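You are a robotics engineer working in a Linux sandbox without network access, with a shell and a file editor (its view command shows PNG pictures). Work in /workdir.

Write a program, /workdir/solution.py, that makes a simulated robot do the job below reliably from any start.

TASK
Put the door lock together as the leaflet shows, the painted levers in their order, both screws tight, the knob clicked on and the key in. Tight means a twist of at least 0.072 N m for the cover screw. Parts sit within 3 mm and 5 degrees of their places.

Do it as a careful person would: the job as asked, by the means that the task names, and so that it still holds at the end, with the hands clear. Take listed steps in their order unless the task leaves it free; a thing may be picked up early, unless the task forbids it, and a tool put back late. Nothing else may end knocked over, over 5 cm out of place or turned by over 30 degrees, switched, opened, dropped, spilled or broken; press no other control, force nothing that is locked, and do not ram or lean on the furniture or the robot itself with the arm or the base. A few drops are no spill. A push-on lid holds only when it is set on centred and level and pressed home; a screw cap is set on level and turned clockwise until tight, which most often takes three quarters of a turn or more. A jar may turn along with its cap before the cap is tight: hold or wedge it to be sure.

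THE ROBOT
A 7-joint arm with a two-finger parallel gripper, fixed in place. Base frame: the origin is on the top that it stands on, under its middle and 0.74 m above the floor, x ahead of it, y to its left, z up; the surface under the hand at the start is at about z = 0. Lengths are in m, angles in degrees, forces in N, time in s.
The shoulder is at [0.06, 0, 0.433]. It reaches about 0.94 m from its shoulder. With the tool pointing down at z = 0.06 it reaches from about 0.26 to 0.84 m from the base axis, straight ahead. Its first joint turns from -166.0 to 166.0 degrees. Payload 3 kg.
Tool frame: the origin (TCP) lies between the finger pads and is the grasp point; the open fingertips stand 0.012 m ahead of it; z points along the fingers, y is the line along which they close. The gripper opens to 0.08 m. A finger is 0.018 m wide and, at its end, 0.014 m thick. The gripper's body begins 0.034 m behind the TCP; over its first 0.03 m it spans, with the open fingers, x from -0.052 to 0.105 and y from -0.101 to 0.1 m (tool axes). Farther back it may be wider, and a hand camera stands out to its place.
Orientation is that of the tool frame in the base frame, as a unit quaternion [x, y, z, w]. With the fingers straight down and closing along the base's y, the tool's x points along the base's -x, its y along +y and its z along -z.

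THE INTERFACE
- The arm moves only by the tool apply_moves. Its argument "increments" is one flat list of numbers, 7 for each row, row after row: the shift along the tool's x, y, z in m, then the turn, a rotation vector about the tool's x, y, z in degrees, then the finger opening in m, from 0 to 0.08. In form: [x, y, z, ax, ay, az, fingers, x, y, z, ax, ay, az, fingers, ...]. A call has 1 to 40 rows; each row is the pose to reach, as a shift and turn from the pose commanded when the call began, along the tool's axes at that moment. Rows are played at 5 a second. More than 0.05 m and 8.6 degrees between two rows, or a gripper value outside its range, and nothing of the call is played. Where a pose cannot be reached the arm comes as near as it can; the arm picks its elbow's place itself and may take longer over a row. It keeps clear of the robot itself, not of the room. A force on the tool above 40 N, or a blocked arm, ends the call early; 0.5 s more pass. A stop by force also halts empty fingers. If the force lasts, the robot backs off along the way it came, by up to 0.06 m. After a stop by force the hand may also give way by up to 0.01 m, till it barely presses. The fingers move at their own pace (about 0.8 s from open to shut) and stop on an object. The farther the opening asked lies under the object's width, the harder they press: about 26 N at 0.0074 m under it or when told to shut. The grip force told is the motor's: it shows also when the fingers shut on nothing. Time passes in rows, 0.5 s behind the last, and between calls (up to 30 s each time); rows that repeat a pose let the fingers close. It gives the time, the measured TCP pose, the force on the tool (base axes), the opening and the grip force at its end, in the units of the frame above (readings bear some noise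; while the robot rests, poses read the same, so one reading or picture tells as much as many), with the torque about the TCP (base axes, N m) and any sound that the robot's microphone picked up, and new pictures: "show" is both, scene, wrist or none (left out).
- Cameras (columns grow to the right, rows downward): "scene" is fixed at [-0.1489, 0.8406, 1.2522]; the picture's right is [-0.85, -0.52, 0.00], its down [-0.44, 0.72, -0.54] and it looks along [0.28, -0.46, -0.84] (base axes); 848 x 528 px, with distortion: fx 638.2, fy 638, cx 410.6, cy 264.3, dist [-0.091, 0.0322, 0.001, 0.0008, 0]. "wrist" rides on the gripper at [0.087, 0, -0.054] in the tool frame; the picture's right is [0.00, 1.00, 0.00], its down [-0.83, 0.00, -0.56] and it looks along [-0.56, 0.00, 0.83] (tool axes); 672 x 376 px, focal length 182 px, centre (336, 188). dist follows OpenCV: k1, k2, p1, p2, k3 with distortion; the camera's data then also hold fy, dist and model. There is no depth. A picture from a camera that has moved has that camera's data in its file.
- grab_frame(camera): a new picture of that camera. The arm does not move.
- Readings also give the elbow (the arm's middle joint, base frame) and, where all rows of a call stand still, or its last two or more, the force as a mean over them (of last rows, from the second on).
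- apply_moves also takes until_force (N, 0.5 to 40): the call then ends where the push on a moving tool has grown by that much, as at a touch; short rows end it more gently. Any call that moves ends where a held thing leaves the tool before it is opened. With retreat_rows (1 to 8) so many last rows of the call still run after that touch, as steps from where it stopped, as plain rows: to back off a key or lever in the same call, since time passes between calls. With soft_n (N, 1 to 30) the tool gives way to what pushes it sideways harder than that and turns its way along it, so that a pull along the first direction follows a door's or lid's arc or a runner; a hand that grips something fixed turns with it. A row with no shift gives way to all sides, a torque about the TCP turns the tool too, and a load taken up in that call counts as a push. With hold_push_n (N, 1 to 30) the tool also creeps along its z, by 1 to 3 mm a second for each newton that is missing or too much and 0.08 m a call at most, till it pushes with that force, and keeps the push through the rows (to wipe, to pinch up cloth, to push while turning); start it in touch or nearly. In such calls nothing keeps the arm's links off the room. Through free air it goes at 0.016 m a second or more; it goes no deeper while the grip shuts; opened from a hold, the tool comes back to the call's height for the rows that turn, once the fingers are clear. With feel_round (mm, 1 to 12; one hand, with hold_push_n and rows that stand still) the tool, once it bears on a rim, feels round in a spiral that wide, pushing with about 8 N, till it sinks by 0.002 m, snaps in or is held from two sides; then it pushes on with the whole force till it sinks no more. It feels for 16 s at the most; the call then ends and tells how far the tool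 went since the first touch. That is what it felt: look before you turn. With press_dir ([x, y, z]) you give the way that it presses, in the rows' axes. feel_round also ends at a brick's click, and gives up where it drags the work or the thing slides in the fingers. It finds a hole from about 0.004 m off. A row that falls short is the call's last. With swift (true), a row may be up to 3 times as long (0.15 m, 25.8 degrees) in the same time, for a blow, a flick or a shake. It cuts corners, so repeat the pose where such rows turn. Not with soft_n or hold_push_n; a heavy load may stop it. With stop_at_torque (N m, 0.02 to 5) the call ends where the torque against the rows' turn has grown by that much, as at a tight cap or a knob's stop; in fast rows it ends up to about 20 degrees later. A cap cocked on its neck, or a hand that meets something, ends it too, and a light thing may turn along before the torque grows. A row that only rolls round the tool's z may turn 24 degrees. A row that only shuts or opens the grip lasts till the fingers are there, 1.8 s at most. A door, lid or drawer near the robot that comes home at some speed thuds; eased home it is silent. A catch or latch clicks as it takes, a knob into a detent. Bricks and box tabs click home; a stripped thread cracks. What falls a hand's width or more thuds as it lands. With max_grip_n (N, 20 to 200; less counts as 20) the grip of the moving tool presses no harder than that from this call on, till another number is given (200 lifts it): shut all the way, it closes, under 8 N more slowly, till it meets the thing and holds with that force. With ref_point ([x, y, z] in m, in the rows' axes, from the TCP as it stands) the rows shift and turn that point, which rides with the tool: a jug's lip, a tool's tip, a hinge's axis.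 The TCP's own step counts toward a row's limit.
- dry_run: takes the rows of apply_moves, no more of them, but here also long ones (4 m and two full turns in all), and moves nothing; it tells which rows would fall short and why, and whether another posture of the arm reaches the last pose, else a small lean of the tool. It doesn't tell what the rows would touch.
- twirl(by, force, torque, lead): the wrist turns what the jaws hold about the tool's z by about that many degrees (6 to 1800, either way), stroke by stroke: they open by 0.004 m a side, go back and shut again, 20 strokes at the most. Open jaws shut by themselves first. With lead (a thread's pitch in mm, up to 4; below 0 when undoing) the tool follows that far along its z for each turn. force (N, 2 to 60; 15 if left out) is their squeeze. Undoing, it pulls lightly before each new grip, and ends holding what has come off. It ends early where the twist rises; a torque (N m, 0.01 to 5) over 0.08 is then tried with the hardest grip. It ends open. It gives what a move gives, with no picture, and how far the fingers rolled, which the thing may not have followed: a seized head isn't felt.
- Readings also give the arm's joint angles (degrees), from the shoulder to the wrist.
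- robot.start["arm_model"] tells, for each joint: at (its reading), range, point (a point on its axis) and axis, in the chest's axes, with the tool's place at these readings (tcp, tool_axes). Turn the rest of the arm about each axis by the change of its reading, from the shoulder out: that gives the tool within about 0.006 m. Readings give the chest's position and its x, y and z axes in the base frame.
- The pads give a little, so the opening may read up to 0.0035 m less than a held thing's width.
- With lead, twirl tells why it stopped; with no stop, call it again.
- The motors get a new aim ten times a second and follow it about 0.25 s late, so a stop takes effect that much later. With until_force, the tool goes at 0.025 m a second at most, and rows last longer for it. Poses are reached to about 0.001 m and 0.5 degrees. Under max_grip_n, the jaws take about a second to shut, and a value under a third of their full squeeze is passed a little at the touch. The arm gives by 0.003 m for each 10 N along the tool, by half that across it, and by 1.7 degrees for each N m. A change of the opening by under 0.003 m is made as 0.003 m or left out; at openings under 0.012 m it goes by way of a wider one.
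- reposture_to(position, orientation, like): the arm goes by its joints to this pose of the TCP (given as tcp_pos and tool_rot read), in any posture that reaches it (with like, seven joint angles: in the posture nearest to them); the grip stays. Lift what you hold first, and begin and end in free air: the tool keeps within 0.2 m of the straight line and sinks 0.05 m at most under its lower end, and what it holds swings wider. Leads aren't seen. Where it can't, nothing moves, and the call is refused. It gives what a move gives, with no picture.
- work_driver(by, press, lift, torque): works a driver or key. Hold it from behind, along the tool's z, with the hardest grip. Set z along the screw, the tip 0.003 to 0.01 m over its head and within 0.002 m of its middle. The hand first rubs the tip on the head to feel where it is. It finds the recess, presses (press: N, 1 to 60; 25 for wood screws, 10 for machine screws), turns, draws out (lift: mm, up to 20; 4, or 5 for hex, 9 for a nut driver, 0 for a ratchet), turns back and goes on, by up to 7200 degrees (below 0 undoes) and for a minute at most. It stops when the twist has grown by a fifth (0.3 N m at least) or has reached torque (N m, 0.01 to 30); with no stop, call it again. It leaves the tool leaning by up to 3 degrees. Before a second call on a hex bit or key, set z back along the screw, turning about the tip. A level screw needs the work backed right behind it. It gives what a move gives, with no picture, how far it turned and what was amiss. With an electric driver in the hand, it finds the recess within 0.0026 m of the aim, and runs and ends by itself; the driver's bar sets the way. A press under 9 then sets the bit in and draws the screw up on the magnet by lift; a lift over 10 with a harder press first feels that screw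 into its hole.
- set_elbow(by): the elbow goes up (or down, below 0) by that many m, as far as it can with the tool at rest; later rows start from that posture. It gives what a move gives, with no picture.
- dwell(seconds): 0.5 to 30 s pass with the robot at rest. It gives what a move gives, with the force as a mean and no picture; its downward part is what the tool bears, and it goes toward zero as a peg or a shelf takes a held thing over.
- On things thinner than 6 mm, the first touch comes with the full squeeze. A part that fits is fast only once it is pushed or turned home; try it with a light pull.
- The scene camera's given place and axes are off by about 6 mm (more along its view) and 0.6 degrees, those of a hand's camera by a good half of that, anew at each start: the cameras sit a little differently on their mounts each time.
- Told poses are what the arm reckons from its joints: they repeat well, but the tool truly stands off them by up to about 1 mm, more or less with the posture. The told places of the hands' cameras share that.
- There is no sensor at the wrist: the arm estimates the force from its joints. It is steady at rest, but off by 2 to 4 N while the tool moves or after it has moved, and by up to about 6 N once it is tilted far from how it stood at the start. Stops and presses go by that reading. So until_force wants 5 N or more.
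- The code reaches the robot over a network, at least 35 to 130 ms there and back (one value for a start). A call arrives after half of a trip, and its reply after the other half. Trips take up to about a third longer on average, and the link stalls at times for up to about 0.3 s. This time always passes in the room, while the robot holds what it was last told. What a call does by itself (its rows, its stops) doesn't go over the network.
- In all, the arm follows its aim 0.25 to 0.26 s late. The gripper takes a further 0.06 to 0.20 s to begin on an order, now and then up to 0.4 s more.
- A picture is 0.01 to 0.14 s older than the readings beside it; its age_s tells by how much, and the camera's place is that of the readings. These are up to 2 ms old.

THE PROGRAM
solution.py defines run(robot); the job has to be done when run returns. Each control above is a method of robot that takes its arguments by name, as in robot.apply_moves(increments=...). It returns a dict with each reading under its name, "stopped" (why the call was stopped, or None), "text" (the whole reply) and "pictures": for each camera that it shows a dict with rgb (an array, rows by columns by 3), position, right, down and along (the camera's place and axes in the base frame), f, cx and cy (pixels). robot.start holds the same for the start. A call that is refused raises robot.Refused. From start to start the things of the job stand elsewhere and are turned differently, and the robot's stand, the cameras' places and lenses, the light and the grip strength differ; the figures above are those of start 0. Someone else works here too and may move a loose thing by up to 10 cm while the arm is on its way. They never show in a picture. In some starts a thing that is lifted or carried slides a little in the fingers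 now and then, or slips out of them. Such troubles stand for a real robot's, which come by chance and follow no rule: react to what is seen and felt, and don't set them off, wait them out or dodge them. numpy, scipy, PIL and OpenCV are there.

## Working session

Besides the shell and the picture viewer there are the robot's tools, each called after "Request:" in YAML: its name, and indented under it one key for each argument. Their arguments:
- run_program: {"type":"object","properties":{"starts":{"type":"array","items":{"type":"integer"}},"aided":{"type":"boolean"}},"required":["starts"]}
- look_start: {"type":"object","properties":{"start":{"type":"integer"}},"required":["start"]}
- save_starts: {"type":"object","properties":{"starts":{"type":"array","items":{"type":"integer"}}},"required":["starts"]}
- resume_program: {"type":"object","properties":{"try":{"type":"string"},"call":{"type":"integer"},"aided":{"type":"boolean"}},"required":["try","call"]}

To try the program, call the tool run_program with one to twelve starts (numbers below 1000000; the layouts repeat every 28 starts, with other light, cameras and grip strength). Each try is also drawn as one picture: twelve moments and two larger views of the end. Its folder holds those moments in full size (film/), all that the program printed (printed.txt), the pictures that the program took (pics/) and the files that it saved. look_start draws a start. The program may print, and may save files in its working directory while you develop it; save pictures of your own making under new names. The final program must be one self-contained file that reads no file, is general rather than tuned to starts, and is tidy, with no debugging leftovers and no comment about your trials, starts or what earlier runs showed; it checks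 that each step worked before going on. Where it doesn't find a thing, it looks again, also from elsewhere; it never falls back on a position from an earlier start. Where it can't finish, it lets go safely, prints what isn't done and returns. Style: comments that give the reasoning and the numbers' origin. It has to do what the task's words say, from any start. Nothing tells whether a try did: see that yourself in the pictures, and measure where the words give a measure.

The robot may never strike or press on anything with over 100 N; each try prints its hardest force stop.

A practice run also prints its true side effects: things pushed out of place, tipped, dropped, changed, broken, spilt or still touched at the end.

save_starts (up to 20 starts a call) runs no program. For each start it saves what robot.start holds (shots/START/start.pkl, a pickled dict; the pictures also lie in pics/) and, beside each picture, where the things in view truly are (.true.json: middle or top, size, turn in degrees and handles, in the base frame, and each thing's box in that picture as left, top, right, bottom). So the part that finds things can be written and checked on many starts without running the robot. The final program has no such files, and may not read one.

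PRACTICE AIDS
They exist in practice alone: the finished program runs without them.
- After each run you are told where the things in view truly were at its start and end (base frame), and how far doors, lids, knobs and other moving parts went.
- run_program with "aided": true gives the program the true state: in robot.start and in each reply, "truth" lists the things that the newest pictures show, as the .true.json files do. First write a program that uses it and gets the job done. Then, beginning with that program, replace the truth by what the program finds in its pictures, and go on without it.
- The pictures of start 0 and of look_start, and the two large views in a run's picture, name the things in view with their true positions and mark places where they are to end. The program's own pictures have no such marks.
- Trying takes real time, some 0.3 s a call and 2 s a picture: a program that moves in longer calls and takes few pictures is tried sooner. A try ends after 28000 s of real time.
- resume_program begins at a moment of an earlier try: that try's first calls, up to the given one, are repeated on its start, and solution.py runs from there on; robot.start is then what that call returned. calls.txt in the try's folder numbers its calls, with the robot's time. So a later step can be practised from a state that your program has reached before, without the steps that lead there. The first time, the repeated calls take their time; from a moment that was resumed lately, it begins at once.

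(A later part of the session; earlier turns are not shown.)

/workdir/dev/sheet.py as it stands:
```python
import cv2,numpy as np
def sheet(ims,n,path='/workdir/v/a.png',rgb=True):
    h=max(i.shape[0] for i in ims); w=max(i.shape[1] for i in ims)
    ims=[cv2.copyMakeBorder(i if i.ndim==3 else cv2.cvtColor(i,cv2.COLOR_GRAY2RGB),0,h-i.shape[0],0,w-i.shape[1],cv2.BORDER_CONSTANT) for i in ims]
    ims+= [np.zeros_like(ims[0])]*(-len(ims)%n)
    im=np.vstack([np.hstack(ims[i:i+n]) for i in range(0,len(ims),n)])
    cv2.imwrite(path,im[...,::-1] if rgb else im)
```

```bash
cd /workdir; cat src/c_shapes.py src/d_parts.py; cat dev/exp_lib.py dev/go_on.py dev/mk.sh dev/ed.py
```

```text
# ----------------------------------------------------------------------------
# Shapes. A solid is a list of faces, a face a list of loops (its rim, then its
# holes) that run anticlockwise as seen from outside. Solids are given in mm.
# ----------------------------------------------------------------------------

def circle(radius, x=0, y=0, sides=20):
    a = np.arange(sides) * 2 * np.pi / sides
    return np.c_[x + radius * np.cos(a), y + radius * np.sin(a)]


def rectangle(x0, x1, y0, y1):
    return np.array([[x0, y0], [x1, y0], [x1, y1], [x0, y1]], float)


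def level(outline, z):
    return np.c_[outline, np.full(len(outline), float(z))]


def band(lower, upper):
    """The faces between two loops."""
    return [[quad] for quad in np.stack([lower, np.roll(lower, -1, 0), np.roll(upper, -1, 0), upper], 1)]


def prism(outline, z0, z1, holes=()):
    loops = [np.array(outline, float)] + [np.array(hole, float)[::-1] for hole in holes]
    faces = [[level(loop, z1) for loop in loops], [level(loop[::-1], z0) for loop in loops]]
    return faces + [face for loop in loops for face in band(level(loop, z0), level(loop, z1))]


def box(x0, x1, y0, y1, z0, z1):
    return prism(rectangle(x0, x1, y0, y1), z0, z1)


def loft(loops):
    return [[loops[0][::-1]], [loops[-1]]] + [face for a, b in zip(loops, loops[1:]) for face in band(a, b)]


def lathe(profile, x=0, y=0, sides=20):
    """A round solid from (radius, z) pairs, bottom first."""
    return loft([level(circle(radius, x, y, sides), z) for radius, z in profile])


def mark(outline, z):
    """Something flat on an upper face: paint, or the mouth of a blind hole."""
    return [[level(outline, z)]]


def moved(solid, R=np.eye(3), shift=(0, 0, 0)):
    return [[loop @ R.T + shift for loop in face] for face in solid]


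class Shape:
    """Solids prepared for matching with pictures: points along their edges, and what hides them."""

    def __init__(self, solids, spacing=1.5):
        triangles, normals, edges, self.boxes = [], [], {}, []
        for number, solid in enumerate(solids):
            for face in solid:
                normal = unit(np.cross(face[0], np.roll(face[0], -1, 0)).sum(0))
                for loop in face:
                    if len(solid) > 1:
                        triangles += [loop[[0, i, i + 1]] for i in range(1, len(loop) - 1)]
                        normals += [normal] * (len(loop) - 2)
                    corners = list(map(tuple, loop))
                    for a, b in zip(corners, corners[1:] + corners[:1]):
                        edges.setdefault((number, frozenset((a, b))), [a, b, normal, normal])[3] = normal
            corners = np.concatenate([face[0] for face in solid])
            if len(solid) > 1:
                low, high = corners.min(0), corners.max(0)
                round_ = length((corners - (low + high) / 2)[:, :2]).max() < 0.51 * (high - low)[:2].min()
                self.boxes.append((low, high, round_))
        self.triangles, self.normals = np.array(triangles) * MM, np.array(normals)
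        self.corners = np.unique(self.triangles.reshape(-1, 3), axis=0)
        self.low, self.high = self.corners.min(0), self.corners.max(0)
        self.middle = (self.low + self.high) / 2
        self.radius = length(self.corners - self.middle).max()

        self.edges = np.array(list(edges.values()))
        a, b, left, right = self.edges.transpose(1, 0, 2)
        count = np.maximum(np.round(length(b - a) / spacing), 1).astype(int)
        edge = np.repeat(np.arange(len(a)), count)
        share = np.concatenate([(np.arange(n) + 0.5) / n for n in count])
        points = (a[edge] + share[:, None] * (b - a)[edge]) * MM
        left, right = left[edge], right[edge]
        sharp = ((left * right).sum(1) < np.cos(np.radians(33))) | (left == right).all(1)
        # Where two solids meet flush, or one lies in the other, no edge shows.
        over_left, over_right, over_both = (self.holds(points + 0.2 * MM * d)
                                            for d in (left - right, right - left, left + right))
        keep = ~(over_left & over_right) & ((over_left | over_right) == over_both) | (left == right).all(1)
        keep = np.where(sharp, keep, ~over_both)
        self.edge, self.share = edge[keep], share[keep]
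        self.points, self.left, self.right, self.sharp = points[keep], left[keep], right[keep], sharp[keep]
        self.steps = ((b - a) / count[:, None])[self.edge] * MM

    def crossings(self, eye, points, side=1, short=0.0):
        """How often the sight line to each point enters the solids (side -1: leaves them)."""
        height = ((eye - self.triangles[:, 0]) * self.normals).sum(1)
        facing = side * height > 0
        a, b, c = (self.triangles[facing] - eye).transpose(1, 0, 2)
        rays = points - eye
        signs = [rays @ np.cross(p, q).T < 0 for p, q in ((a, b), (b, c), (c, a))]
        passed = side * (rays @ self.normals[facing].T + height[facing]) < -short
        through = passed & (signs[0] == signs[1]) & (signs[0] == signs[2])
        # The triangles of a hole run the other way round and cancel those of its face.
        return side * (2 * (through & signs[0]).sum(1) - through.sum(1))

    def holds(self, points):
        far = np.array([0.31, 0.47, 0.83])
        return self.crossings(far, points) > self.crossings(far, points, -1)

    def hides(self, eye, points):
        return self.crossings(eye, points, short=0.15 * MM) > 0

    def visible(self, eye):
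        """Indices of the edge points that show from an eye (in the shape's frame)."""
        rays = eye - self.points
        left, right = (rays * self.left).sum(1) > 0, (rays * self.right).sum(1) > 0
        shown = np.flatnonzero(np.where(self.sharp, left | right, left != right))
        return shown[~self.hides(eye, self.points[shown])]

    def blocks(self, T):
        return [block(T, *bounds) for bounds in self.boxes]


SIDES = np.r_[np.eye(3), -np.eye(3)]


class Thing(Shape):
    """A shape with what the search needs: its colour, points that have it, and the ways it can lie.

    A fixture has a stance. A round thing spins about one axis; twins are the turns that leave a thing alike.
    """

    def __init__(self, colour, solids, coloured=None, stance=None, spacing=1.5, spins=None, twins=(np.eye(3),), coils=()):
        super().__init__(solids, spacing)
        rng = np.random.default_rng(0)
        inner = rng.uniform(self.low, self.high, (1500, 3))
        self.inner = inner[self.holds(inner)]
        self.colour, self.centre, self.loose, self.spins = colour, self.inner.mean(0), stance is None, spins
        self.twins = pose(self.middle, np.array(twins)) @ pose(-self.middle)
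        self.rests = self.stable_rests(rng) if self.loose else np.array([stance])
        self.tops = np.array([self.top(side, rng) if coloured is None else rng.uniform(*coloured, (48, 3)) * MM
                              for side in SIDES])

        # Edge points for the search, those first that show from most sides.
        looks = Shape([*solids, *coils], spacing) if coils else self
        shown = np.where(looks.sharp, 1, 0.3) * (0.3 if self.loose else 1e-6)
        for eye in rot(2, np.arange(10, 360, 45)) @ np.array([0.15, 0, 0.25]) + self.middle:
            shown[looks.visible(eye)] += 1
        order = np.argsort(rng.exponential(size=len(shown)) / (shown * length(looks.steps)))
        self.samples = [a[order] for a in (looks.points, unit(looks.steps), looks.left, looks.right, looks.sharp)]

    def top(self, side, rng):
        """Points on the faces that look up when that side is up."""
        a, b, c = self.triangles.transpose(1, 0, 2)
        area = length(np.cross(b - a, c - a)) * (self.normals @ side > 0.6)
        chosen = rng.choice(len(area), 200, p=area / area.sum())
        points = np.einsum('ni,nij->nj', rng.dirichlet([1, 1, 1], 200), self.triangles[chosen])
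        good = self.holds(points - 0.3 * MM * self.normals[chosen]) & ~self.hides(side + 0.01, points)
        return np.resize(points[good], (48, 3))

    def swatches(self, T, count):
        """Points to read the colour at. Upright faces of metal mirror the bench, so they lie on top."""
        return self.tops[(T[..., 2, :3] @ SIDES.T).argmax(-1), :count]

    def stable_rests(self, rng):
        """Upright for one half; for the other, on faces of the hull that the centre of mass lies over."""
        hull = ConvexHull(self.corners)
        normals, offsets = hull.equations[:, :3], hull.equations[:, 3]
        feet = self.centre - normals * (normals @ self.centre + offsets)[:, None]
        a, b, c = self.corners[hull.simplices].transpose(1, 0, 2)
        chance = length(np.cross(b - a, c - a)) * ((feet @ normals.T + offsets).max(1) < 0.01 * MM)
        return np.array([np.eye(3)] * 24 + [Rotation.align_vectors(-Z, normal)[0].as_matrix()
                                            for normal in rng.choice(normals, 24, p=chance / chance.sum())])

    def upright_twin(self, T):
        """Of the poses that look the same, the most upright one; a round thing gets its y axis level."""
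        twins = T @ (self.twins if self.spins is None else pose(R=rot(self.spins, np.arange(360))))
        return twins[(tilt_of(twins).round(1) + np.abs(twins[:, 2, 1]) * (self.spins is not None)).argmin()]

    def levelled(self, T):
        """The pose without a tilt that is too small for the pictures to tell."""
        if tilt_of(T) > min(np.degrees(1.3 * MM / self.radius), 6):
            return T
        return pose(spot(T, self.middle), rot(2, yaw_of(T))) @ pose(-self.middle)

    def foot(self, T):
        """Height of the lowest corner."""
        return (T[..., 2, :3] @ self.corners.T).min(-1) + T[..., 2, 3]
# ----------------------------------------------------------------------------
# The things of the job, measured from close pictures (mm). Each stands on z = 0
# of its frame and is turned as it sits in the case: x toward the keep, y toward
# the snib.
# ----------------------------------------------------------------------------

BOARD, FLOOR, RIM = 22, 25, 45
SPINDLE_AXIS, KEY_AXIS, PIVOT = (14, 16), (5, -42), (-46, -14)
POSTS = ((-62, 18), (60, 16))


def ring(outer, inner, z0, z1, x=0, y=0):
    return prism(circle(outer, x, y), z0, z1, [circle(inner, x, y)])


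def case_solids():
    walls = [(-80, -77, -65, 65), (-77, 80, -65, -62), (-77, 21.6, 62, 65), (42.4, 80, 62, 65),
             (77, 80, -62, -30), (77, 80, 2, 31), (77, 80, 53, 62)]
    ribs = [(-24, -12, -3.5, -0.3), (-24, -12, -27.7, -24.5), (-33.8, -30.7, -22, -6), (-33, -13, 31.6, 34.5),
            (-33, -13, 49.5, 52.4), (28, 40, 34.5, 37.5), (28, 40, 46.5, 49.5)]
    return ([box(-104.4, 127.6, -91.6, 91.6, 0, BOARD), box(-80, 80, -65, 65, BOARD, FLOOR),
             box(80, 115.5, -71.3, 71.3, BOARD, FLOOR), box(16, 48, 65, 78, BOARD, FLOOR),
             box(-46.5, -42, 34.5, 49.5, FLOOR, 39),
             ring(11, 7.3, FLOOR, 28, *SPINDLE_AXIS), ring(5.5, 3.5, FLOOR, 28, *KEY_AXIS),
             lathe([(7.5, FLOOR), (7.5, 29)], *PIVOT), lathe([(3.5, 29), (3.5, 41.8), (1.8, RIM)], *PIVOT)]
            + [box(*wall, FLOOR, RIM) for wall in walls] + [box(*rib, FLOOR, 28.8) for rib in ribs]
            + [ring(6.5, 2.8, FLOOR, RIM, *post) for post in POSTS]
            + [lathe([(3, FLOOR), (3, 38.5), (1.6, 41)], 101, y) for y in (-63, 63)]
            + [lathe([(4.5, BOARD), (4.5, 23.5)], x, y) for x in (-94, 117.3) for y in (-81.4, 81.4)])


def lever(colour, belly):
    """A lever about its pivot hole; the five differ in how far the belly bulges."""
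    outline = [(-10, -7), (-7, -10), (22.5, -10), (35, -belly), (65, -belly), (74.5, -12), (92, -12), (92, 12),
               (10, 12), (-7, 10), (-10, 7)]
    return Thing(colour, [prism(outline, 0, 2.4, [circle(4.1), rectangle(60, 68, -7.2, 7.2), rectangle(72, 80, -4.3, 4.3)]),
                          mark(rectangle(8, 56, -9.2, 11), 2.4)], ((9, -9, 2.4), (55, 9, 2.4)))


def knob_solids():
    rings = ((20, 11.6, 26), (25.9, 16.1, 30), (27, 16.5, 40.4), (24.5, 13.4, 44), (18.1, 10, 47.7))
    return [lathe([(11, 0), (11, 26)]), loft([level(circle(1) * [a, b], z) for a, b, z in rings])]


UPRIGHT, LEAFLET_LEAN = np.eye(3), rot(0, 60)
HALVES, QUARTERS, ALL_ROUND = (rot(2, np.arange(0, 360, step)) for step in (180, 90, 15))
SCREW = Thing('grey', [lathe([(2.3, 0), (2.3, 12)]), lathe([(4.3, 12), (4.3, 14.5), (3.3, 16)])],
              spacing=1, spins=2, twins=ALL_ROUND)
THINGS = {
    'stand': Thing('grey', [box(-200, 160, -200, 200, 70, 100), lathe([(115, 0), (115, 70)], sides=40)],
                   None, UPRIGHT, 4),
    'case': Thing('grey', case_solids(), ((-75, -60, 25), (112, 60, 27)), UPRIGHT),
    'leaflet': Thing('grey', [box(-210, 210, 0, 305, -1, 0)], ((-208, 2, 0), (208, 303, 0)), LEAFLET_LEAN, 4),
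    'drivers': Thing('green', [box(-95, 95, -35, 35, 0, 70), box(23, 63, -20, 20, 110, 224),
                               lathe([(14, 100), (14, 196)], -40.5, 0)], ((25, -17, 130), (60, 17, 224)), UPRIGHT, 4),
    'rack': Thing('wood', [box(-130, 130, -128, 128, 0, 6)]
                  + [box(x - 4, x + 4, -119, 119, 6, 14.8) for x in (-102, -42, 40, 100)], None, UPRIGHT, 4),
    'pin block': Thing('wood', [box(-79, 79, -20, 20, 0, 22.6)], None, UPRIGHT, 2),
    'cover': Thing('grey', [prism(rectangle(-80, 80, -65, 65), 0, 2.5,
                                  [circle(3.1, *POSTS[0]), circle(3.1, *POSTS[1]), circle(7.7, *SPINDLE_AXIS)]),
                            box(-57.2, -18.1, -33, -21, 2.5, 12.5), lathe([(13.8, 2.5), (13.8, 8.5)], 5, -46.5),
                            mark(circle(4, *KEY_AXIS), 8.5), mark(rectangle(2.4, 7.6, -55.7, -45), 8.5)]),
    'keep': Thing('grey', [box(-15.4, 15.4, -71, 71, 21.5, 24), box(12.6, 15.4, -71, 71, 0, 21.5),
                           box(-15.4, 12.6, -71, -55, 0, 21.5), box(-15.4, 12.6, 55, 71, 0, 21.5)]),
    'red lever': lever('red', 13.4), 'blue lever': lever('blue', 15.3), 'green lever': lever('green', 14.3),
    'orange lever': lever('orange', 16.2), 'yellow lever': lever('yellow', 17.2),
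    'latch bolt': Thing('grey', [box(-50.5, -43.4, -12, 10.6, 0, 15), box(-43.4, 12.7, -2, 6, 0, 13), moved(
        prism([(12.7, 0), (50.3, 0), (50.3, 2.8), (37.8, 17), (12.7, 17)], -12, 8), rot(0, 90))]),
    'deadbolt': Thing('brass', [box(-62, 26.8, -9.8, 9.8, 0, 3.1), box(26.8, 62.1, -14.8, 14.8, 0, 15.9),
                                lathe([(3, 3), (3, 15.8), (1.6, 19)], -2, 0)]),
    'knob': Thing('brass', knob_solids(), twins=HALVES),
    'rose': Thing('brass', [lathe([(20, 0), (20, 7.5), (17.3, 10)], sides=32), mark(circle(6.1), 10)],
                  spins=2, twins=ALL_ROUND),
    'snib': Thing('brass', [box(-14, 14, 2.3, 12.3, 0, 19), box(-9.3, 9.3, -3.2, 2.3, 0, 14),
                            box(-8, 8, -12.3, -3.2, 0, 14)]),
    'follower': Thing('brass', [lathe([(6.8, 0), (6.8, 3.5)]), lathe([(10, 3.5), (10, 16.5)]),
                                box(-9, -2.2, 4, 20.5, 4, 14.6),
                                prism(circle(6.8), 16.5, 22.5, [rectangle(-4.3, 4.3, -4.3, 4.3)])]),
    'key': Thing('grey', [moved(prism(circle(13, 0, 59.7), -2.2, 2.2, [circle(5.6, 0, 62.4)]), rot(2, 90) @ rot(0, 90)),
                          lathe([(2.9, 0), (2.9, 48)]), box(-1.3, 1.3, -12.8, -2, 5, 18.2)]),
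    'spindle': Thing('grey', [box(-4, 4, -4, 4, 0, 56)], twins=np.r_[QUARTERS, QUARTERS @ rot(0, 180)]),
    'spring': Thing('striped', [moved(lathe([(6.6, -17.2), (6.6, 17.2)]), rot(1, 90))], spins=0, twins=HALVES,
                    coils=[moved(lathe([(6.7, x), (6.7, x + 2)]), rot(1, 90)) for x in (-12, -1, 10)]),
    'first screw': SCREW, 'second screw': SCREW,
}
import pickle, os, sys, builtins, time, traceback
np.set_printoptions(precision=1, suppress=True, linewidth=170)
def six(T): return np.r_[T[:3,3]*1000,turn_of(T)]
def fmt(x):
    if isinstance(x,(float,np.floating)): return round(float(x),2)
    if isinstance(x,np.ndarray): return '['+' '.join('%g'%(round(float(v),1)+0) for v in x.ravel())+']'
    return x
def print(*a):
    with open('dbg.txt','a') as f: builtins.print(DEV['robot'].n,*map(fmt,a),file=f)
LIMIT=600; DEV={}; T0=time.time()
def trace(*a):
    a=list(a)
    if getattr(a[-1],'shape',0)==(4,4):
        with open('log.pkl','ab') as f: pickle.dump(dict(tag=a[0],n=DEV['robot'].n,name=a[1],T=a[-1]),f)
        a[-1:]=['vs',versus(a[1],a[-1],DEV['robot'].truth)]
    if a[0] in('FITTED','survey'):
        import resource
        a+=['t=%d cpu=%d sim=%d mem=%d'%(time.time()-T0,time.process_time(),DEV['job'].arm.reply['clock'],resource.getrusage(0).ru_maxrss/1000)]; j=DEV['job']; b=j.bench
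        pickle.dump(dict(poses=b.poses,guesses=b.guesses,fitted=b.fitted,wood=b.wood,mount=j.arm.mount,tight=j.tight,opening=j.arm.opening),open('state%d.pkl'%DEV['robot'].n,'wb'))
    print(*a)
class Proxy:
    def __init__(s,r): s.r=r; s.start=r.start; s.Refused=r.Refused; s.n=0; s.truth={}; s.eat(r.start)
    def eat(s,r):
        k=0
        for t in r.get('truth',[]):
            if t['name'].endswith('screw'): k+=1; s.truth['screw%d'%k]=t
            s.truth[t['name']]=t
    def __getattr__(s,name):
        def f(**k):
            d={a:(np.round(b,3).tolist() if a in('position','press_dir') else np.round(b).astype(int).tolist() if a=='like' else (len(b)//7,np.round(np.array(b[-7:])*[1e3,1e3,1e3,1,1,1,1e3],1).tolist()) if a=='increments' else b) for a,b in k.items() if a!='orientation'}
            with open('trace.txt','a') as o:
                t=time.time()
                try: r=getattr(s.r,name)(**k)
                except s.Refused as e: o.write(f'REFUSED {name} {d} {e}\n'); raise
                s.n+=1; s.eat(r)
                o.write(f"{s.n} {time.time()-t:.1f}s {name} {d} -> "+(f"t={r['clock']} p={r['tcp_pos']} F={r['ft_force']} w={r['gripper_width']} q={np.round(r['joint angles']).astype(int).tolist()} {r['stopped'] or ''} {' '.join(l for l in r['text'].splitlines() if 'heard' in l or 'short' in l or 'went' in l)}" if 'tcp_pos' in r else r['text'][:300])+'\n')
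            return r
        return f
_look=Arm.look
def look(self):
    v=_look(self); j=DEV['job']
    with open('log.pkl','ab') as f: pickle.dump(dict(tag='look',n=DEV['robot'].n,tool=v.tool,opening=v.opening,mount=self.mount,f=v.f,c=v.centre+.5,poses=j.bench.poses,name=j.hand.name,hold=j.hand.hold,truth=DEV['robot'].truth,q=self.q,png=cv2.imencode('.png',v.rgb)[1]),f)
    return v
Arm.look=look
_init=Job.__init__
def init(self,robot): DEV['job']=self; _init(self,robot)
Job.__init__=init
def guarded(f):
    def run(robot):
        import signal,threading
        def late(*a): raise KeyboardInterrupt('watchdog')
        signal.signal(signal.SIGALRM,late); signal.alarm(LIMIT)
        t=threading.Timer(LIMIT+60,lambda:os._exit(1)); t.daemon=True; t.start()
        DEV['robot']=Proxy(robot); cv2.setNumThreads(1)
        try: f(DEV['robot'])
        except BaseException: print(traceback.format_exc())
        signal.alarm(0); t.cancel()
    return run
TN={'follower':'follower','deadbolt':'deadbolt','snib':'snib','spring':'latch spring','latch bolt':'latch bolt','cover':'lock cover','keep':'bolt keep','key':'door key','spindle':'square spindle','rose':'knob rose','knob':'oval door knob','first screw':'cover screw','second screw':'cover screw'}
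for c in ('red','blue','yellow','green','orange'): TN[c+' lever']=c+'-painted lock lever'
def versus(n,T,truth):
    t=truth.get(TN.get(n)); m=spot(T,THINGS[n].middle)
    if t is None: return np.zeros(0)
    if 'screw' in n: t=min((truth[k] for k in truth if k.startswith('screw') or k=='cover screw'),key=lambda t:length(m-t['centre']))
    per={'spindle':90,'knob':180,'spring':180,'rose':1e-3}.get(n,1e-3 if 'screw' in n else 360)
    return np.r_[(m-t['centre'])*1000,wrap(yaw_of(T)-t.get('yaw',0),per),0 if n=='spring' else tilt_of(T)-t.get('tilt',0)]
_persist=Job.persist
def persist(self,action,name,tries):
    try: _persist(self,action,name,min(tries,TRIES))
    except Exception as e:
        print('GAVE UP',name,e if isinstance(e,Setback) else traceback.format_exc())
        try: self.free_hand()
        except Exception: print(traceback.format_exc())
        if name=='cover' or action.__name__=='x': raise
Job.persist=persist
TRIES=3; LIMIT=2700
run=guarded(run)
#!/bin/sh
# usage: mk.sh extra files...
cd /workdir; for f in src/[a-z]_*.py "$@"; do cat $f; echo; echo; done > solution.py; python3 -c "import time;t=time.time();import solution;print(time.time()-t)"
def sub(f,*pairs):
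    f='/workdir/src/'+[g for g in __import__('os').listdir('/workdir/src') if g.startswith(f+'_')][0]; s=open(f).read()
    for a,b in zip(pairs[::2],pairs[1::2]):
        if isinstance(a,tuple):
            assert s.count(a[0])==1,(s.count(a[0]),a); i=s.index(a[0]); j=s.index(a[1],i) if a[1] else len(s); s=s[:i]+b+s[j:]
        else:
            assert s.count(a)==1,(s.count(a),a); s=s.replace(a,b)
    open(f,'w').write(s)
```

```bash
cd /workdir; cat src/a_geometry.py | grep -v '^$' | head -150; sed -n 1,200p src/b_kinematics.py | grep -n "PALM\|def \|STAND\|FINGER" ; cat dev/tp.py dev/exp3.py dev/sm.py dev/pk.py
```

```text
from collections import namedtuple
from functools import lru_cache
from itertools import islice, product
from operator import itemgetter
import cv2
import numpy as np
from scipy.spatial import ConvexHull
from scipy.spatial.transform import Rotation
MM = 1e-3
X, Y, Z = np.eye(3)
first = itemgetter(0)
# ----------------------------------------------------------------------------
# Poses (4 x 4 matrices; metres and degrees)
# ----------------------------------------------------------------------------
def rot(axis, degrees):
    """Rotation(s) about the x, y or z axis (0, 1, 2)."""
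    a = np.radians(np.asarray(degrees, float))
    i, j = (axis + 1) % 3, (axis + 2) % 3
    R = np.zeros(a.shape + (3, 3))
    R[..., axis, axis] = 1
    R[..., i, i] = R[..., j, j] = np.cos(a)
    R[..., j, i] = np.sin(a)
    R[..., i, j] = -np.sin(a)
    return R
def turn(vector):
    """Rotation(s) from rotation vectors in degrees."""
    return Rotation.from_rotvec(vector, degrees=True).as_matrix()
def turn_of(R):
    """Rotation vector(s) in degrees."""
    return Rotation.from_matrix(R[..., :3, :3]).as_rotvec(degrees=True)
def pose(position=(0, 0, 0), R=np.eye(3)):
    position = np.asarray(position, float)
    T = np.zeros(np.broadcast_shapes(position.shape[:-1], R.shape[:-2]) + (4, 4))
    T[..., :3, :3], T[..., :3, 3], T[..., 3, 3] = R, position, 1
    return T
def at(x=0, y=0, z=0, yaw=0):
    """A level pose given in millimetres."""
    return pose(np.array([x, y, z]) * MM, rot(2, yaw))
def raised(T, height):
    """A pose so many mm higher; a stack of poses for several heights."""
    return pose(np.multiply.outer(height, Z) * MM) @ T
def inv(T):
    return np.linalg.inv(T)
def carry(T, points):
    """Points (n x 3) carried by one pose or a stack of poses."""
    return points @ np.swapaxes(T[..., :3, :3], -1, -2) + T[..., None, :3, 3]
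def spot(T, point):
    """One point carried by a pose."""
    return T[..., :3, :3] @ point + T[..., :3, 3]
def length(v):
    return np.sqrt(np.einsum('...i,...i->...', v, v))
def unit(v):
    return v / np.maximum(length(v), 1e-12)[..., None]
def wrap(degrees, period=360):
    return (degrees + period / 2) % period - period / 2
def yaw_of(T):
    return np.degrees(np.arctan2(T[..., 1, 0], T[..., 0, 0]))
def tilt_of(T):
    return np.degrees(np.arccos(np.clip(T[..., 2, 2], -1, 1)))
def between(A, B, fractions):
    """Poses on the straight way from A to B."""
    f = np.asarray(fractions, float)[:, None]
    D = inv(A) @ B
    return A @ pose(f * D[:3, 3], turn(f * turn_of(D)))
def along(corners, step):
    """Poses at most a step apart on the straight ways from corner to corner."""
    legs = [between(A, B, np.linspace(0, 1, int(length((B - A)[:3, 3]) / step) + 2)[1:])
            for A, B in zip(corners, corners[1:])]
    return np.concatenate([[corners[0]], *legs])
def grid(*axes):
    """Every combination of the given values, one per row."""
    return np.stack(np.meshgrid(*axes, indexing='ij'), -1).reshape(-1, len(axes)).astype(float)
def nudge(motion):
    """Small motion(s), in mm and degrees, as pose(s)."""
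    return pose(motion[..., :3] * MM, turn(motion[..., 3:]))
Block = namedtuple('Block', 'T half round bounds')
def block(T, low, high, round_=False):
    """An obstacle: the box, or upright cylinder, between two corners (mm) in frame T."""
    T, half = T @ pose(np.add(low, high) * MM / 2), np.subtract(high, low) * MM / 2
    extent = np.abs(T[:3, :3]) @ half
    return Block(T, half, round_, (T[:3, 3] - extent).tolist() + (T[:3, 3] + extent).tolist())
def slab(height):
    return block(np.eye(4), (-3000, -3000, -200), (3000, 3000, height))
def around(point, radius):
    """The area within so many mm of a point."""
    return block(pose(point * [1, 1, 0]), (-radius, -radius, -100), (radius, radius, 400), True)
def nearby(blocks, points, margin):
    (x0, y0, z0), (x1, y1, z1) = (points.min(0) - margin).tolist(), (points.max(0) + margin).tolist()
    return [b for b in blocks if b.bounds[0] < x1 and b.bounds[1] < y1 and b.bounds[2] < z1
            and b.bounds[3] > x0 and b.bounds[4] > y0 and b.bounds[5] > z0]
def gap(points, radii, blocks, horizon=0.04):
    """Least distance (up to the horizon) between spheres (... x n x 3) and blocks; negative where they overlap."""
    best = np.full(points.shape[:-2], horizon)
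    if not points.size:
        return best
    flat = np.ascontiguousarray(points.reshape(-1, 3).T, np.float32)
    for T, half, round_, _ in nearby(blocks, flat.T, horizon + np.max(radii)):
        R = T[:3, :3].T.astype(np.float32)
        d = np.abs(R @ flat - (R @ T[:3, 3:]).astype(np.float32))
        if round_:
            d[0], d[1] = np.sqrt(d[0] * d[0] + d[1] * d[1]), -1
        d -= half[:, None].astype(np.float32)
        outside = np.maximum(d, 0)
        d = np.sqrt((outside * outside).sum(0)) + np.minimum(d.max(0), 0)
        best = np.minimum(best, (d.reshape(points.shape[:-1]) - radii).min(-1))
    return best
def shadowed(eye, points, blocks):
    """Which points (n x 3) the blocks hide from an eye."""
    hidden = np.zeros(len(points), bool)
    for T, half, *_ in nearby(blocks, np.r_[points, [eye]], 0):
        origin, rays = (eye - T[:3, 3]) @ T[:3, :3], T[:3, :3].T @ (points - eye).T + 1e-12
        a, b = (-half - origin)[:, None] / rays, (half - origin)[:, None] / rays
        hidden |= np.maximum(np.minimum(a, b).max(0), 0) < np.minimum(np.maximum(a, b).min(0), 1)
    return hidden
12:FINGERS_DOWN = np.diag([-1.0, 1.0, -1.0])
13:FINGERTIP = 12 * MM
17:STAND = [block(np.eye(4), *corners) for corners in (
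23:def links(q):
35:def tool_pose(q):
39:def slack(q):
44:def postures(T, step=8.0):
68:def follow(q, path):
85:def spheres(*groups):
95:PALM_SPHERES = spheres(
101:def finger_spheres(opening):
108:def finger_skin(opening, half_width=9):
118:def hand_spheres(opening):
119:    return np.concatenate([PALM_SPHERES, finger_spheres(opening)])
122:def clearance(q, hand, blocks):
128:    least = gap(points, radii, blocks + STAND)
135:def plan_route(start, goal, hand, blocks, margin, rng):
144:    def free_share(a, b):
from sv import *
def pitch(G): return round(float(np.degrees(np.arcsin(G[2,0]))))
def advance(b,n,chain,o):
    P=Planner(b,n); st=STEPS[n]
    top=[x for x in P.lying_on() if x not in chain]
    if top: o.append(f'[{top[0][:6]} on {n[:6]}]'); return advance(b,top[0],chain+[n],o)
    p,pl=P.next_move([],bool(chain))
    if not p: o.append(f'NONE {n}'); return None
    if p.in_the_way:
        x=[x for x in p.in_the_way if x not in chain]
        if not x: o.append(f'CYCLE {n}'); return None
        o.append(f'[{x[0][:6]} by {n[:6]}]'); return advance(b,x[0],chain+[n],o)
    if p.width==0:
        o.append(f'drag {n[:6]} {(p.path[2]-p.path[3])[:2,3]*1000//1} p{pitch(p.path[0])} at {(inv(P.T)@p.path[3])[:2,3]*1000//1}'); b.note(n,p.path[2]@inv(p.path[3])@P.T); return False
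    g=inv(P.T)@p.path[0]; S=P.setting(g,p.width,pl); seat=S.place.in_lock; S=S._replace(place=S.place.T); b.note(n,S.place if tilt_of(S.place)>30 or tilt_of(S.place)<1 else pose(S.place[:3,3]*[1,1,0]))
    if VERB or not seat or p.cost>25: o.append(f"{'' if seat else 'park '}{n[:6]} c{p.cost:.0f} w{p.width*1000:.0f}+{(p.opening-p.width)*1000:.0f} p{pitch(p.path[0])}/{pitch(S.place@g)} d{S.drop} {(g[:3,3]*1000).round() if VERB else ''}")
    return seat
VERB=len(sys.argv)==2
for s in map(int,sys.argv[1:]):
    b=Bench(FakeArm(TOLD_MOUNT)); b.poses=pickle.load(open(f'poses/{s}.pkl','rb')); b.guesses=dict(b.poses); t=time.time(); o=[]
    for n in STEPS:
        if n not in b.poses: continue
        for k in range(8):
            r=advance(b,n,[],o)
            if r is not False: break
        b.note(n,b.poses['case']@STEPS[n].seat); b.fitted.append(n)
        if VERB: print('%.1f'%(time.time()-t),'; '.join(o),flush=True); o=[]
    print(s,'%.0fs'%(time.time()-t),'; '.join(o),flush=True)
def restore(robot,s):
    st=pickle.load(open(f'/workdir/dev/poses/state{s}.pkl','rb')); j=Job(robot); b=j.bench
    b.poses,b.guesses,b.wood,j.arm.mount=st['poses'],st['guesses'],st['wood'],st['mount']; b.unknown_height=60
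    j.arm.line(at(z=max(0, 340 - j.arm.aim[2, 3] / MM)) @ j.arm.aim)
    return j
def steps(j,names):
    for name in names:
        j.hand.failures=[]
        try: j.persist(j.advance,name,2); j.bench.fitted.append(name); trace('FITTED',name)
        except Exception as e: print('GAVE UP',name,traceback.format_exc()); j.free_hand()
def tracking(j):
    arm=j.arm; T=j.bench.poses['case']@at(z=130)@pose(R=FINGERS_DOWN)
    arm.travel(arm.posture_for([T],[])[0],j.bench.air_blocks()); arm.look(); T0=arm.aim
    def go(tag,x,y,z,**k):
        arm.line(at(x,y,z)@T0,**k); print('track',tag,x,y,z,np.r_[(arm.T-arm.aim)[:3,3]/MM,turn_of(arm.T@inv(arm.aim))])
    for i in range(3): go('still',0,0,0)
    for i in range(1,7): go('down2',0,0,-2*i)
    for i in range(1,9): go('x.3',.3*i,0,-12)
    for i in range(7,-1,-1): go('x.3',.3*i,0,-12)
    for i in range(5):
        go('up',0,0,0,step=.005); go('feel',0,0,-25,step=.0015,until_force=6)
    for i in range(4):
        go('up',0,0,0,step=.005); go('plain',0,0,-25,step=.0015)
    for i in range(1,7): go('down.5',0,0,-25-.5*i)
    for i in range(1,6): go('down4',0,0,-28-4*i,step=.0015,until_force=6)
def drags(j):
    arm,b=j.arm,j.bench; b.locate('cover')
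    T=pose([.235,-.09,.1],rot(2,-2)@FINGERS_DOWN); T=min((T,T@at(yaw=180)),key=lambda T:-T[0,0])
    p=arm.posture_for(raised(T,[-85,-40,0]),b.blocks()); arm.travel(p[0],b.air_blocks()); sign=-1
    for op,push,step,depth in [(0,8,8,0),(0,8,2,0),(0,4,8,0),(0,4,2,0),(14,8,8,0),(14,8,2,0),(14,4,4,0),(14,0,4,1),(14,0,4,2.5),(0,0,4,1),(0,0,4,2.5),(5,8,4,0),(30,8,8,0),(14,12,4,0),(14,8,4,0),(14,8,4,0)]:
        arm.line(raised(T,-72)); arm.play([arm.aim]*6,op*MM); arm.look(); c0=np.array(DEV['robot'].truth['lock cover']['centre'])
        arm.feel(raised(T,-90)); s1=str(arm.stopped)[17:60]; z1=arm.T[2,3]/MM; f1=arm.force; p0=arm.T[:3,3]
        way=list(along([arm.aim,at(y=25*sign)@arm.aim],step*MM))
        if push: arm.press([arm.aim]*3+way,push)
        else: arm.play(at(z=-depth)@np.array([arm.aim]*3+way))
        s2=str(arm.stopped)[:18]; f2=arm.force; d=(arm.T[:3,3]-p0)/MM
        arm.line(raised(arm.T,14)); arm.look()
        print('drag',op,push,step,depth,'|',s1[-18:],z1,f1,'|',s2,f2,d,(DEV['robot'].truth['lock cover']['centre']-c0)/MM)
        if abs(d[1])>12: sign=-sign
    arm.line(T)
def main(robot):
    s=int(os.getcwd().split('start')[-1]) if 'start' in os.getcwd() else None
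    if s is None:
        s=[k for k in range(32) if length(np.subtract(pickle.load(open(f'/workdir/shots/{k}/start.pkl','rb'))['tcp_pos'],robot.start['tcp_pos']))<3e-4][0]
    j=restore(robot,s); EXP(j,s)
def EXP(j,s):
    if s==0: drags(j); tracking(j)
    else: steps(j,['follower','cover','keep','key','spindle','rose','knob'])
LIMIT=1000
run=guarded(main)
import sys,re,glob
# usage: sm.py RUN [starts]  : only the unusual lines
run=sys.argv[1]
for d in sorted(glob.glob(f'/workdir/runs/{run}_start*'),key=lambda d:int(d.split('start')[1])):
    if len(sys.argv)>2 and d.split('start')[1] not in sys.argv[2:]: continue
    s=int(d.split('start')[1]); print('==',s,'layout',s%28); last=''; tb=0; prev=None; rep=0
    try: lines=open(d+'/dbg.txt').read().splitlines()
    except FileNotFoundError: continue
    for l in lines:
        w=l.split()
        if len(w)<2 or not w[0].isdigit():
            if re.match(r'\w*(Error|Interrupt|Refused|Setback)',l): print('   ',loc,l[:150])
            if 'solution.py' in l: loc=l.split('line')[1]
            continue
        tag=w[1]; m=re.search(r'vs \[(.*)\]',l); v=[abs(float(x)) for x in m.group(1).split()] if m else []
        if v and 'screw' in l and max(v[:3])>25: v=[]; l=l[:m.start()]
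        bad=bool(v) and (max(v[:3])>2.6 or max(v[3:])>3)
        nums=[float(x) for x in re.findall(r'(?<= )-?\d+\.?\d*(?= |$)',re.sub(r'\[.*?\]|\(.*?\)','',l))]
        show=bad
        if tag=='survey': l=l.split()[0]+' survey '+' '.join(f'{a}:{b}' for a,b in re.findall(r"'([\w ]+)': (-?[\d.]+)",l) if float(b)<.8); show=len(l.split())>2
        elif tag=='FITTED': last=l
        elif tag=='inspect': show|=nums[1]<.72 or nums[0]<3
        elif tag=='plan': show=nums[0]>30 or '[] True' not in l
        elif tag=='standoff': show|=nums[0]<.4
        elif tag=='down': x=[abs(float(t)) for t in re.search(r'\[(.*?)\]',l).group(1).split()]; show=max(x)>1.8
        elif tag=='shut': show=abs(nums[0]-nums[1])>1.8
        elif tag=='held': show|=nums[0]<.35
        elif tag=='watch': x=[abs(float(t)) for t in re.search(r'\[(.*?)\]',l).group(1).split()]; show|=max(x)>1.2 or nums[1]<.35
        elif tag=='sight': x=[abs(float(t)) for t in re.search(r'\[(.*?)\]',l).group(1).split()]; show=max(x)>1.8 or nums[0]<.4
        elif tag=='peck': show|='(0, 0)' not in l or nums[1]-nums[0]>1.8
        elif tag=='check': show|=nums[0]<.4 or nums[1]>.7
        else: show=True
        if show:
            key=(tag,w[2] if len(w)>2 else '')
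            rep=rep+1 if tag in('watch','peck','sight') and prev and prev[0] in('watch','peck','sight') and key[1]==prev[1] else 0; prev=key
            l=re.sub(r'stopped in row \d+: the force.*','40N',l)
            if tag=='plan': l=l[:l.rindex('[')]
            if rep<2 and tag!='touch' and not (tag=='shut' and 'cover' in l): print(l[:130])
    print(last)
from lg import *
import re
names=sys.argv[1].split(','); dev=[]
for run in sys.argv[2:]:
  for d in sorted(glob.glob(f'/workdir/runs/{run}_start*')):
    s=d.split('start')[1]; L=logs(run,s); sight=None
    for l in open(d+'/dbg.txt'):
        w=l.split()
        if len(w)<2: continue
        if w[1]=='sight': sight=np.array(re.search(r'\[(.*?)\]',l).group(1).split(),float)
        if w[1] in('peck','check'):
            n=int(w[0]); e=[x for x in L if x['tag']==w[1] and x['n']==n][0]; lk=look_at(L,n); name=e['name']
            if w[1]=='check':
                if any(k in name for k in names): print('      check',l[l.index('['):].strip())
                continue
            case=lk['poses']['case']@nudge(sight); S=THINGS[name]
            off=inv(case@STEPS[name].seat@STEPS[name].aside)@e['T']; m=re.search(r'\((.*?), (.*?)\) (\S+) (\S+) (\S+)',l)
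            pk=np.array([float(m.group(1)),float(m.group(2)),0]); ty=yaw_of(inv(case)@lk['tool']); o=(spot(off,S.middle)-S.middle)/MM
            err=rot(2,-ty)@o-pk; dev.append([abs(pk).sum()>0,*err[:2]])
            if any(k in name for k in names): print(s,n,name[:6],'toolyaw %4.0f'%ty,'pk',pk[:2],'h',m.group(4),m.group(5)[0],'believed',fmt(np.r_[o[:2],turn_of(off)]),'track',fmt(err[:2]))
dev=np.array(dev)
for k in (0,1): x=dev[dev[:,0]==k,1:]; print(k,len(x),x.mean(0),x.std(0),np.percentile(abs(x),90,0))
```

View /workdir/start0/pics/000_scene.png

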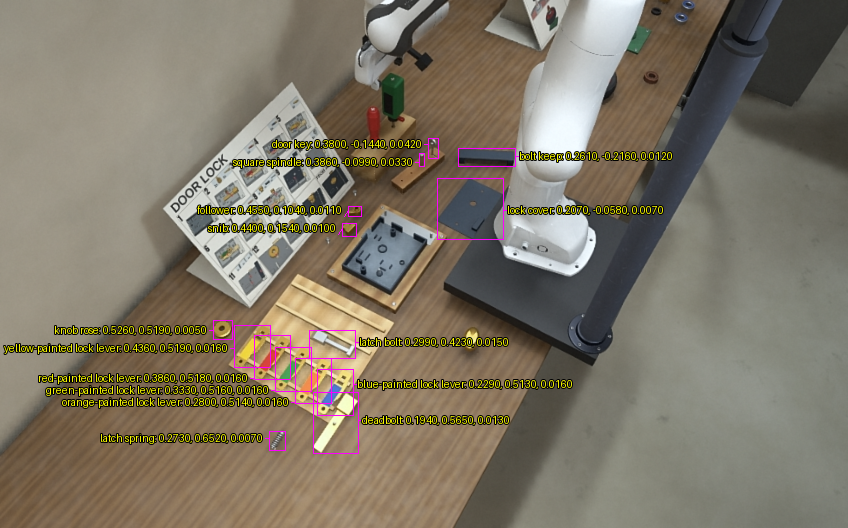

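```bash
cd /workdir; sed -n 10,20p src/b_kinematics.py; sed -n 85,133p src/b_kinematics.py; cat dev/ld.py | head -60; ls dev/poses shots | tr '\n' ' '; grep -h "dragged\|touch" runs/0{18,19,20}_start*/dbg.txt | grep -v cover | cut -c1-170 | head
```

```text
WRIST_TO_TCP = np.array([-0.088, 0.0, 0.207])
RANGES = np.array([[-164, 164], [-99, 99], [-164, 164], [6, 174], [-164, 164], [-33, 120], [-209, 119]], float)
FINGERS_DOWN = np.diag([-1.0, 1.0, -1.0])
FINGERTIP = 12 * MM

# The robot's own stand: its plate (which overhangs the bench), the foot under
# it, the base, and the column of the first joint.
STAND = [block(np.eye(4), *corners) for corners in (
    ((-200, -200, 70), (160, 200, 100)), ((-115, -115, 0), (115, 115, 70), True),
    ((-100, -98, 100), (135, 98, 240)), ((-5, -65, 240), (125, 65, 500)),
    ((-200, -200, 100), (-110, 200, 1500)))]
def spheres(*groups):
    """Spheres (x, y, z, radius) from groups of coordinates in mm."""
    return np.concatenate([grid(*(np.atleast_1d(v) for v in group)) for group in groups]) * MM


# The links and the hand as spheres, sized from pictures of the robot.
LINK_SPHERES = (
    spheres((82, [-50, 50], 316, 62)),
    spheres((0, 0, [-290, -220], 60), (0, 40, -170, 50), (0, 85, [-120, -60], 44), (0, 78, 0, 58)),
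    spheres((0, 0, 0, 56), (-88, 0, [-40, 5, 50], 48)))
PALM_SPHERES = spheres(
    ([-12, 12], np.linspace(-92, 92, 14), -42, 8), (0, np.linspace(-82, 82, 7), [-62, -104], 24),
    (0, [-66, 66], -130, 30), (95, [-8, 8], -66, 21), (40, 0, -90, 12), (62, 0, -80, 12),
    (-41, [-7, 7], [-52, -72], 13))


def finger_spheres(opening):
    one = spheres(([-5.5, 0, 5.5], [4, 10.5], [8, 0], 4), ([-5, 5], 13, -11, 6), ([-5, 5], 19, -22, 7))
    one[:, 1] += opening / 2
    return np.concatenate([one, one * [1, -1, 1, 1]])


@lru_cache(None)
def finger_skin(opening, half_width=9):
    """Both fingers' outsides as small spheres, for work in tight places. Behind the pads the fingers thicken."""
    xs, rings = np.linspace(1.2 - half_width, half_width - 1.2, 6), []
    for z in (7, 3, -1, -6, -11, -16, -21, -26, -32):
        ys = np.linspace(1.2, np.interp(z, [-26, -6], [27, 14.3]) - 1.2, 5)
        rings += [(xs, ys[[0, -1]], z, 1.2), (xs[[0, -1]], ys[1:-1], z, 1.2)]
    one = spheres((xs, np.linspace(1.2, 13.1, 5), 10.8, 1.2), *rings) + [0, opening / 2, 0, 0]
    return np.concatenate([one, one * [1, -1, 1, 1]])


def hand_spheres(opening):
    return np.concatenate([PALM_SPHERES, finger_spheres(opening)])


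def clearance(q, hand, blocks):
    """Least distance of the arm and the hand's spheres to the blocks, the stand and the shoulder."""
    groups = LINK_SPHERES + (hand,)
    points = np.concatenate([carry(T, s[:, :3]) for T, s in zip(links(q), groups)], -2)
    radii = np.concatenate([s[:, 3] for s in groups])
    n = len(LINK_SPHERES[0])
    least = gap(points, radii, blocks + STAND)
    for side, drop in ((-0.065, 0), (0.065, 0), (-0.04, 0.09), (0.04, 0.09)):
        bulge = SHOULDER + rot(2, q[..., 0]) @ np.array([0, side, -drop])
        least = np.minimum(least, (length(points[..., n:, :] - bulge[..., None, :]) - radii[n:]).min(-1) - 0.06)
    return least

import glob,pickle,sys,time
sys.path.insert(0,'/workdir/dev')
from sheet import sheet
for f in sorted(glob.glob('/workdir/src/[a-z]_*.py')): exec(compile(open(f).read(),f,'exec'))
np.set_printoptions(precision=2, suppress=True, linewidth=170)
def six(T): return np.r_[T[:3,3]*1000,turn_of(T)]
def draw(items,v,size=500,pad=12,gamma=.7):
    uvs=[v.project(carry(T,S.points[v.edge_points(S,T,[o for o in items if o[1] is not T])])) for S,T in items]; uv=np.concatenate(uvs)
    if not len(uv): return np.zeros((10,10,3),np.uint8)
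    lo=np.maximum(uv.min(0)-pad,0).astype(int); hi=(uv.max(0)+pad).astype(int)
    im=v.rgb[lo[1]:hi[1],lo[0]:hi[0]]; sc=size/max(im.shape[:2])
    im=cv2.resize(((im/im.max())**gamma*255).astype(np.uint8),None,fx=sc,fy=sc,interpolation=cv2.INTER_CUBIC)
    for p in (uv-lo+.5)*sc-.5: cv2.circle(im,tuple((p*16).astype(int)),8,(255,0,255),-1,cv2.LINE_AA,4)
    return im
COL={'red':(220,30,30),'blue':(40,60,230),'yellow':(230,210,0),'green':(20,160,70),'orange':(250,130,0),'brass':(170,140,40),'grey':(130,140,160),'wood':(225,200,160),'striped':(0,0,0)}
def top(poses,c=None,span=1100,size=520,extra=(),title=''):
    c=np.mean([T[:2,3] for n,T in poses.items()],0) if c is None else np.array(c[:2]); im=np.full((size,size,3),255,np.uint8)
    px=lambda p:((p[...,:2]-c)*[1,-1]/MM*size/span+size/2).round().astype(np.int32)
    for n,T in sorted(poses.items(),key=lambda i:(i[0] in PARTS,spot(i[1],THINGS[i[0]].middle)[2])):
        for lo,hi,r in THINGS[n].boxes:
            p=grid(*zip(lo,hi)) if not r else np.r_[level(circle((hi-lo)[0]/2,*(hi+lo)[:2]/2),lo[2]),level(circle((hi-lo)[0]/2,*(hi+lo)[:2]/2),hi[2])]
            h=cv2.convexHull(px(carry(T,p*MM)))
            if n not in('stand','leaflet'): cv2.fillConvexPoly(im,h,(255,0,255) if 'screw' in n else COL[THINGS[n].colour])
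            cv2.polylines(im,[h],True,(255,0,255) if 'screw' in n else (60,60,60))
    for p in extra: cv2.circle(im,tuple(px(p)),1,(255,0,0),-1)
    cv2.putText(im,title,(4,16),0,.6,(255,0,0)); im[0]=im[:,0]=0; return im
dev/poses: 0.pkl 1.pkl 10.pkl 11.pkl 12.pkl 13.pkl 17.pkl 18.pkl 19.pkl 2.pkl 20.pkl 21.pkl 22.pkl 26.pkl 3.pkl 4.pkl 5.pkl 6.pkl 7.pkl 8.pkl 9.pkl state0.pkl state1.pkl state10.pkl state11.pkl state12.pkl state13.pkl state17.pkl state19.pkl state2.pkl state22.pkl state26.pkl state5.pkl state6.pkl state7.pkl  shots: 0 1 10 11 12 13 14 15 16 17 18 19 2 20 21 22 23 24 25 26 27 28 29 3 30 31 4 5 56 57 6 7 8 9 642 touch second screw [0.3 0.2 -1.4 -0.1 0.1 0] True
643 dragged second screw [-1.8 -0.2 -1.1 -0.1 -0.1 0.1] None vs [3.5 3.8 -1.5 0 12.7]
260 touch blue lever [0 -0.8 -0.4 0 0.2 0.1] True
261 dragged blue lever [-0.6 0.2 3.8 0 0.2 0.1] None vs [-0.8 2 4.4 -0.7 -12]
```

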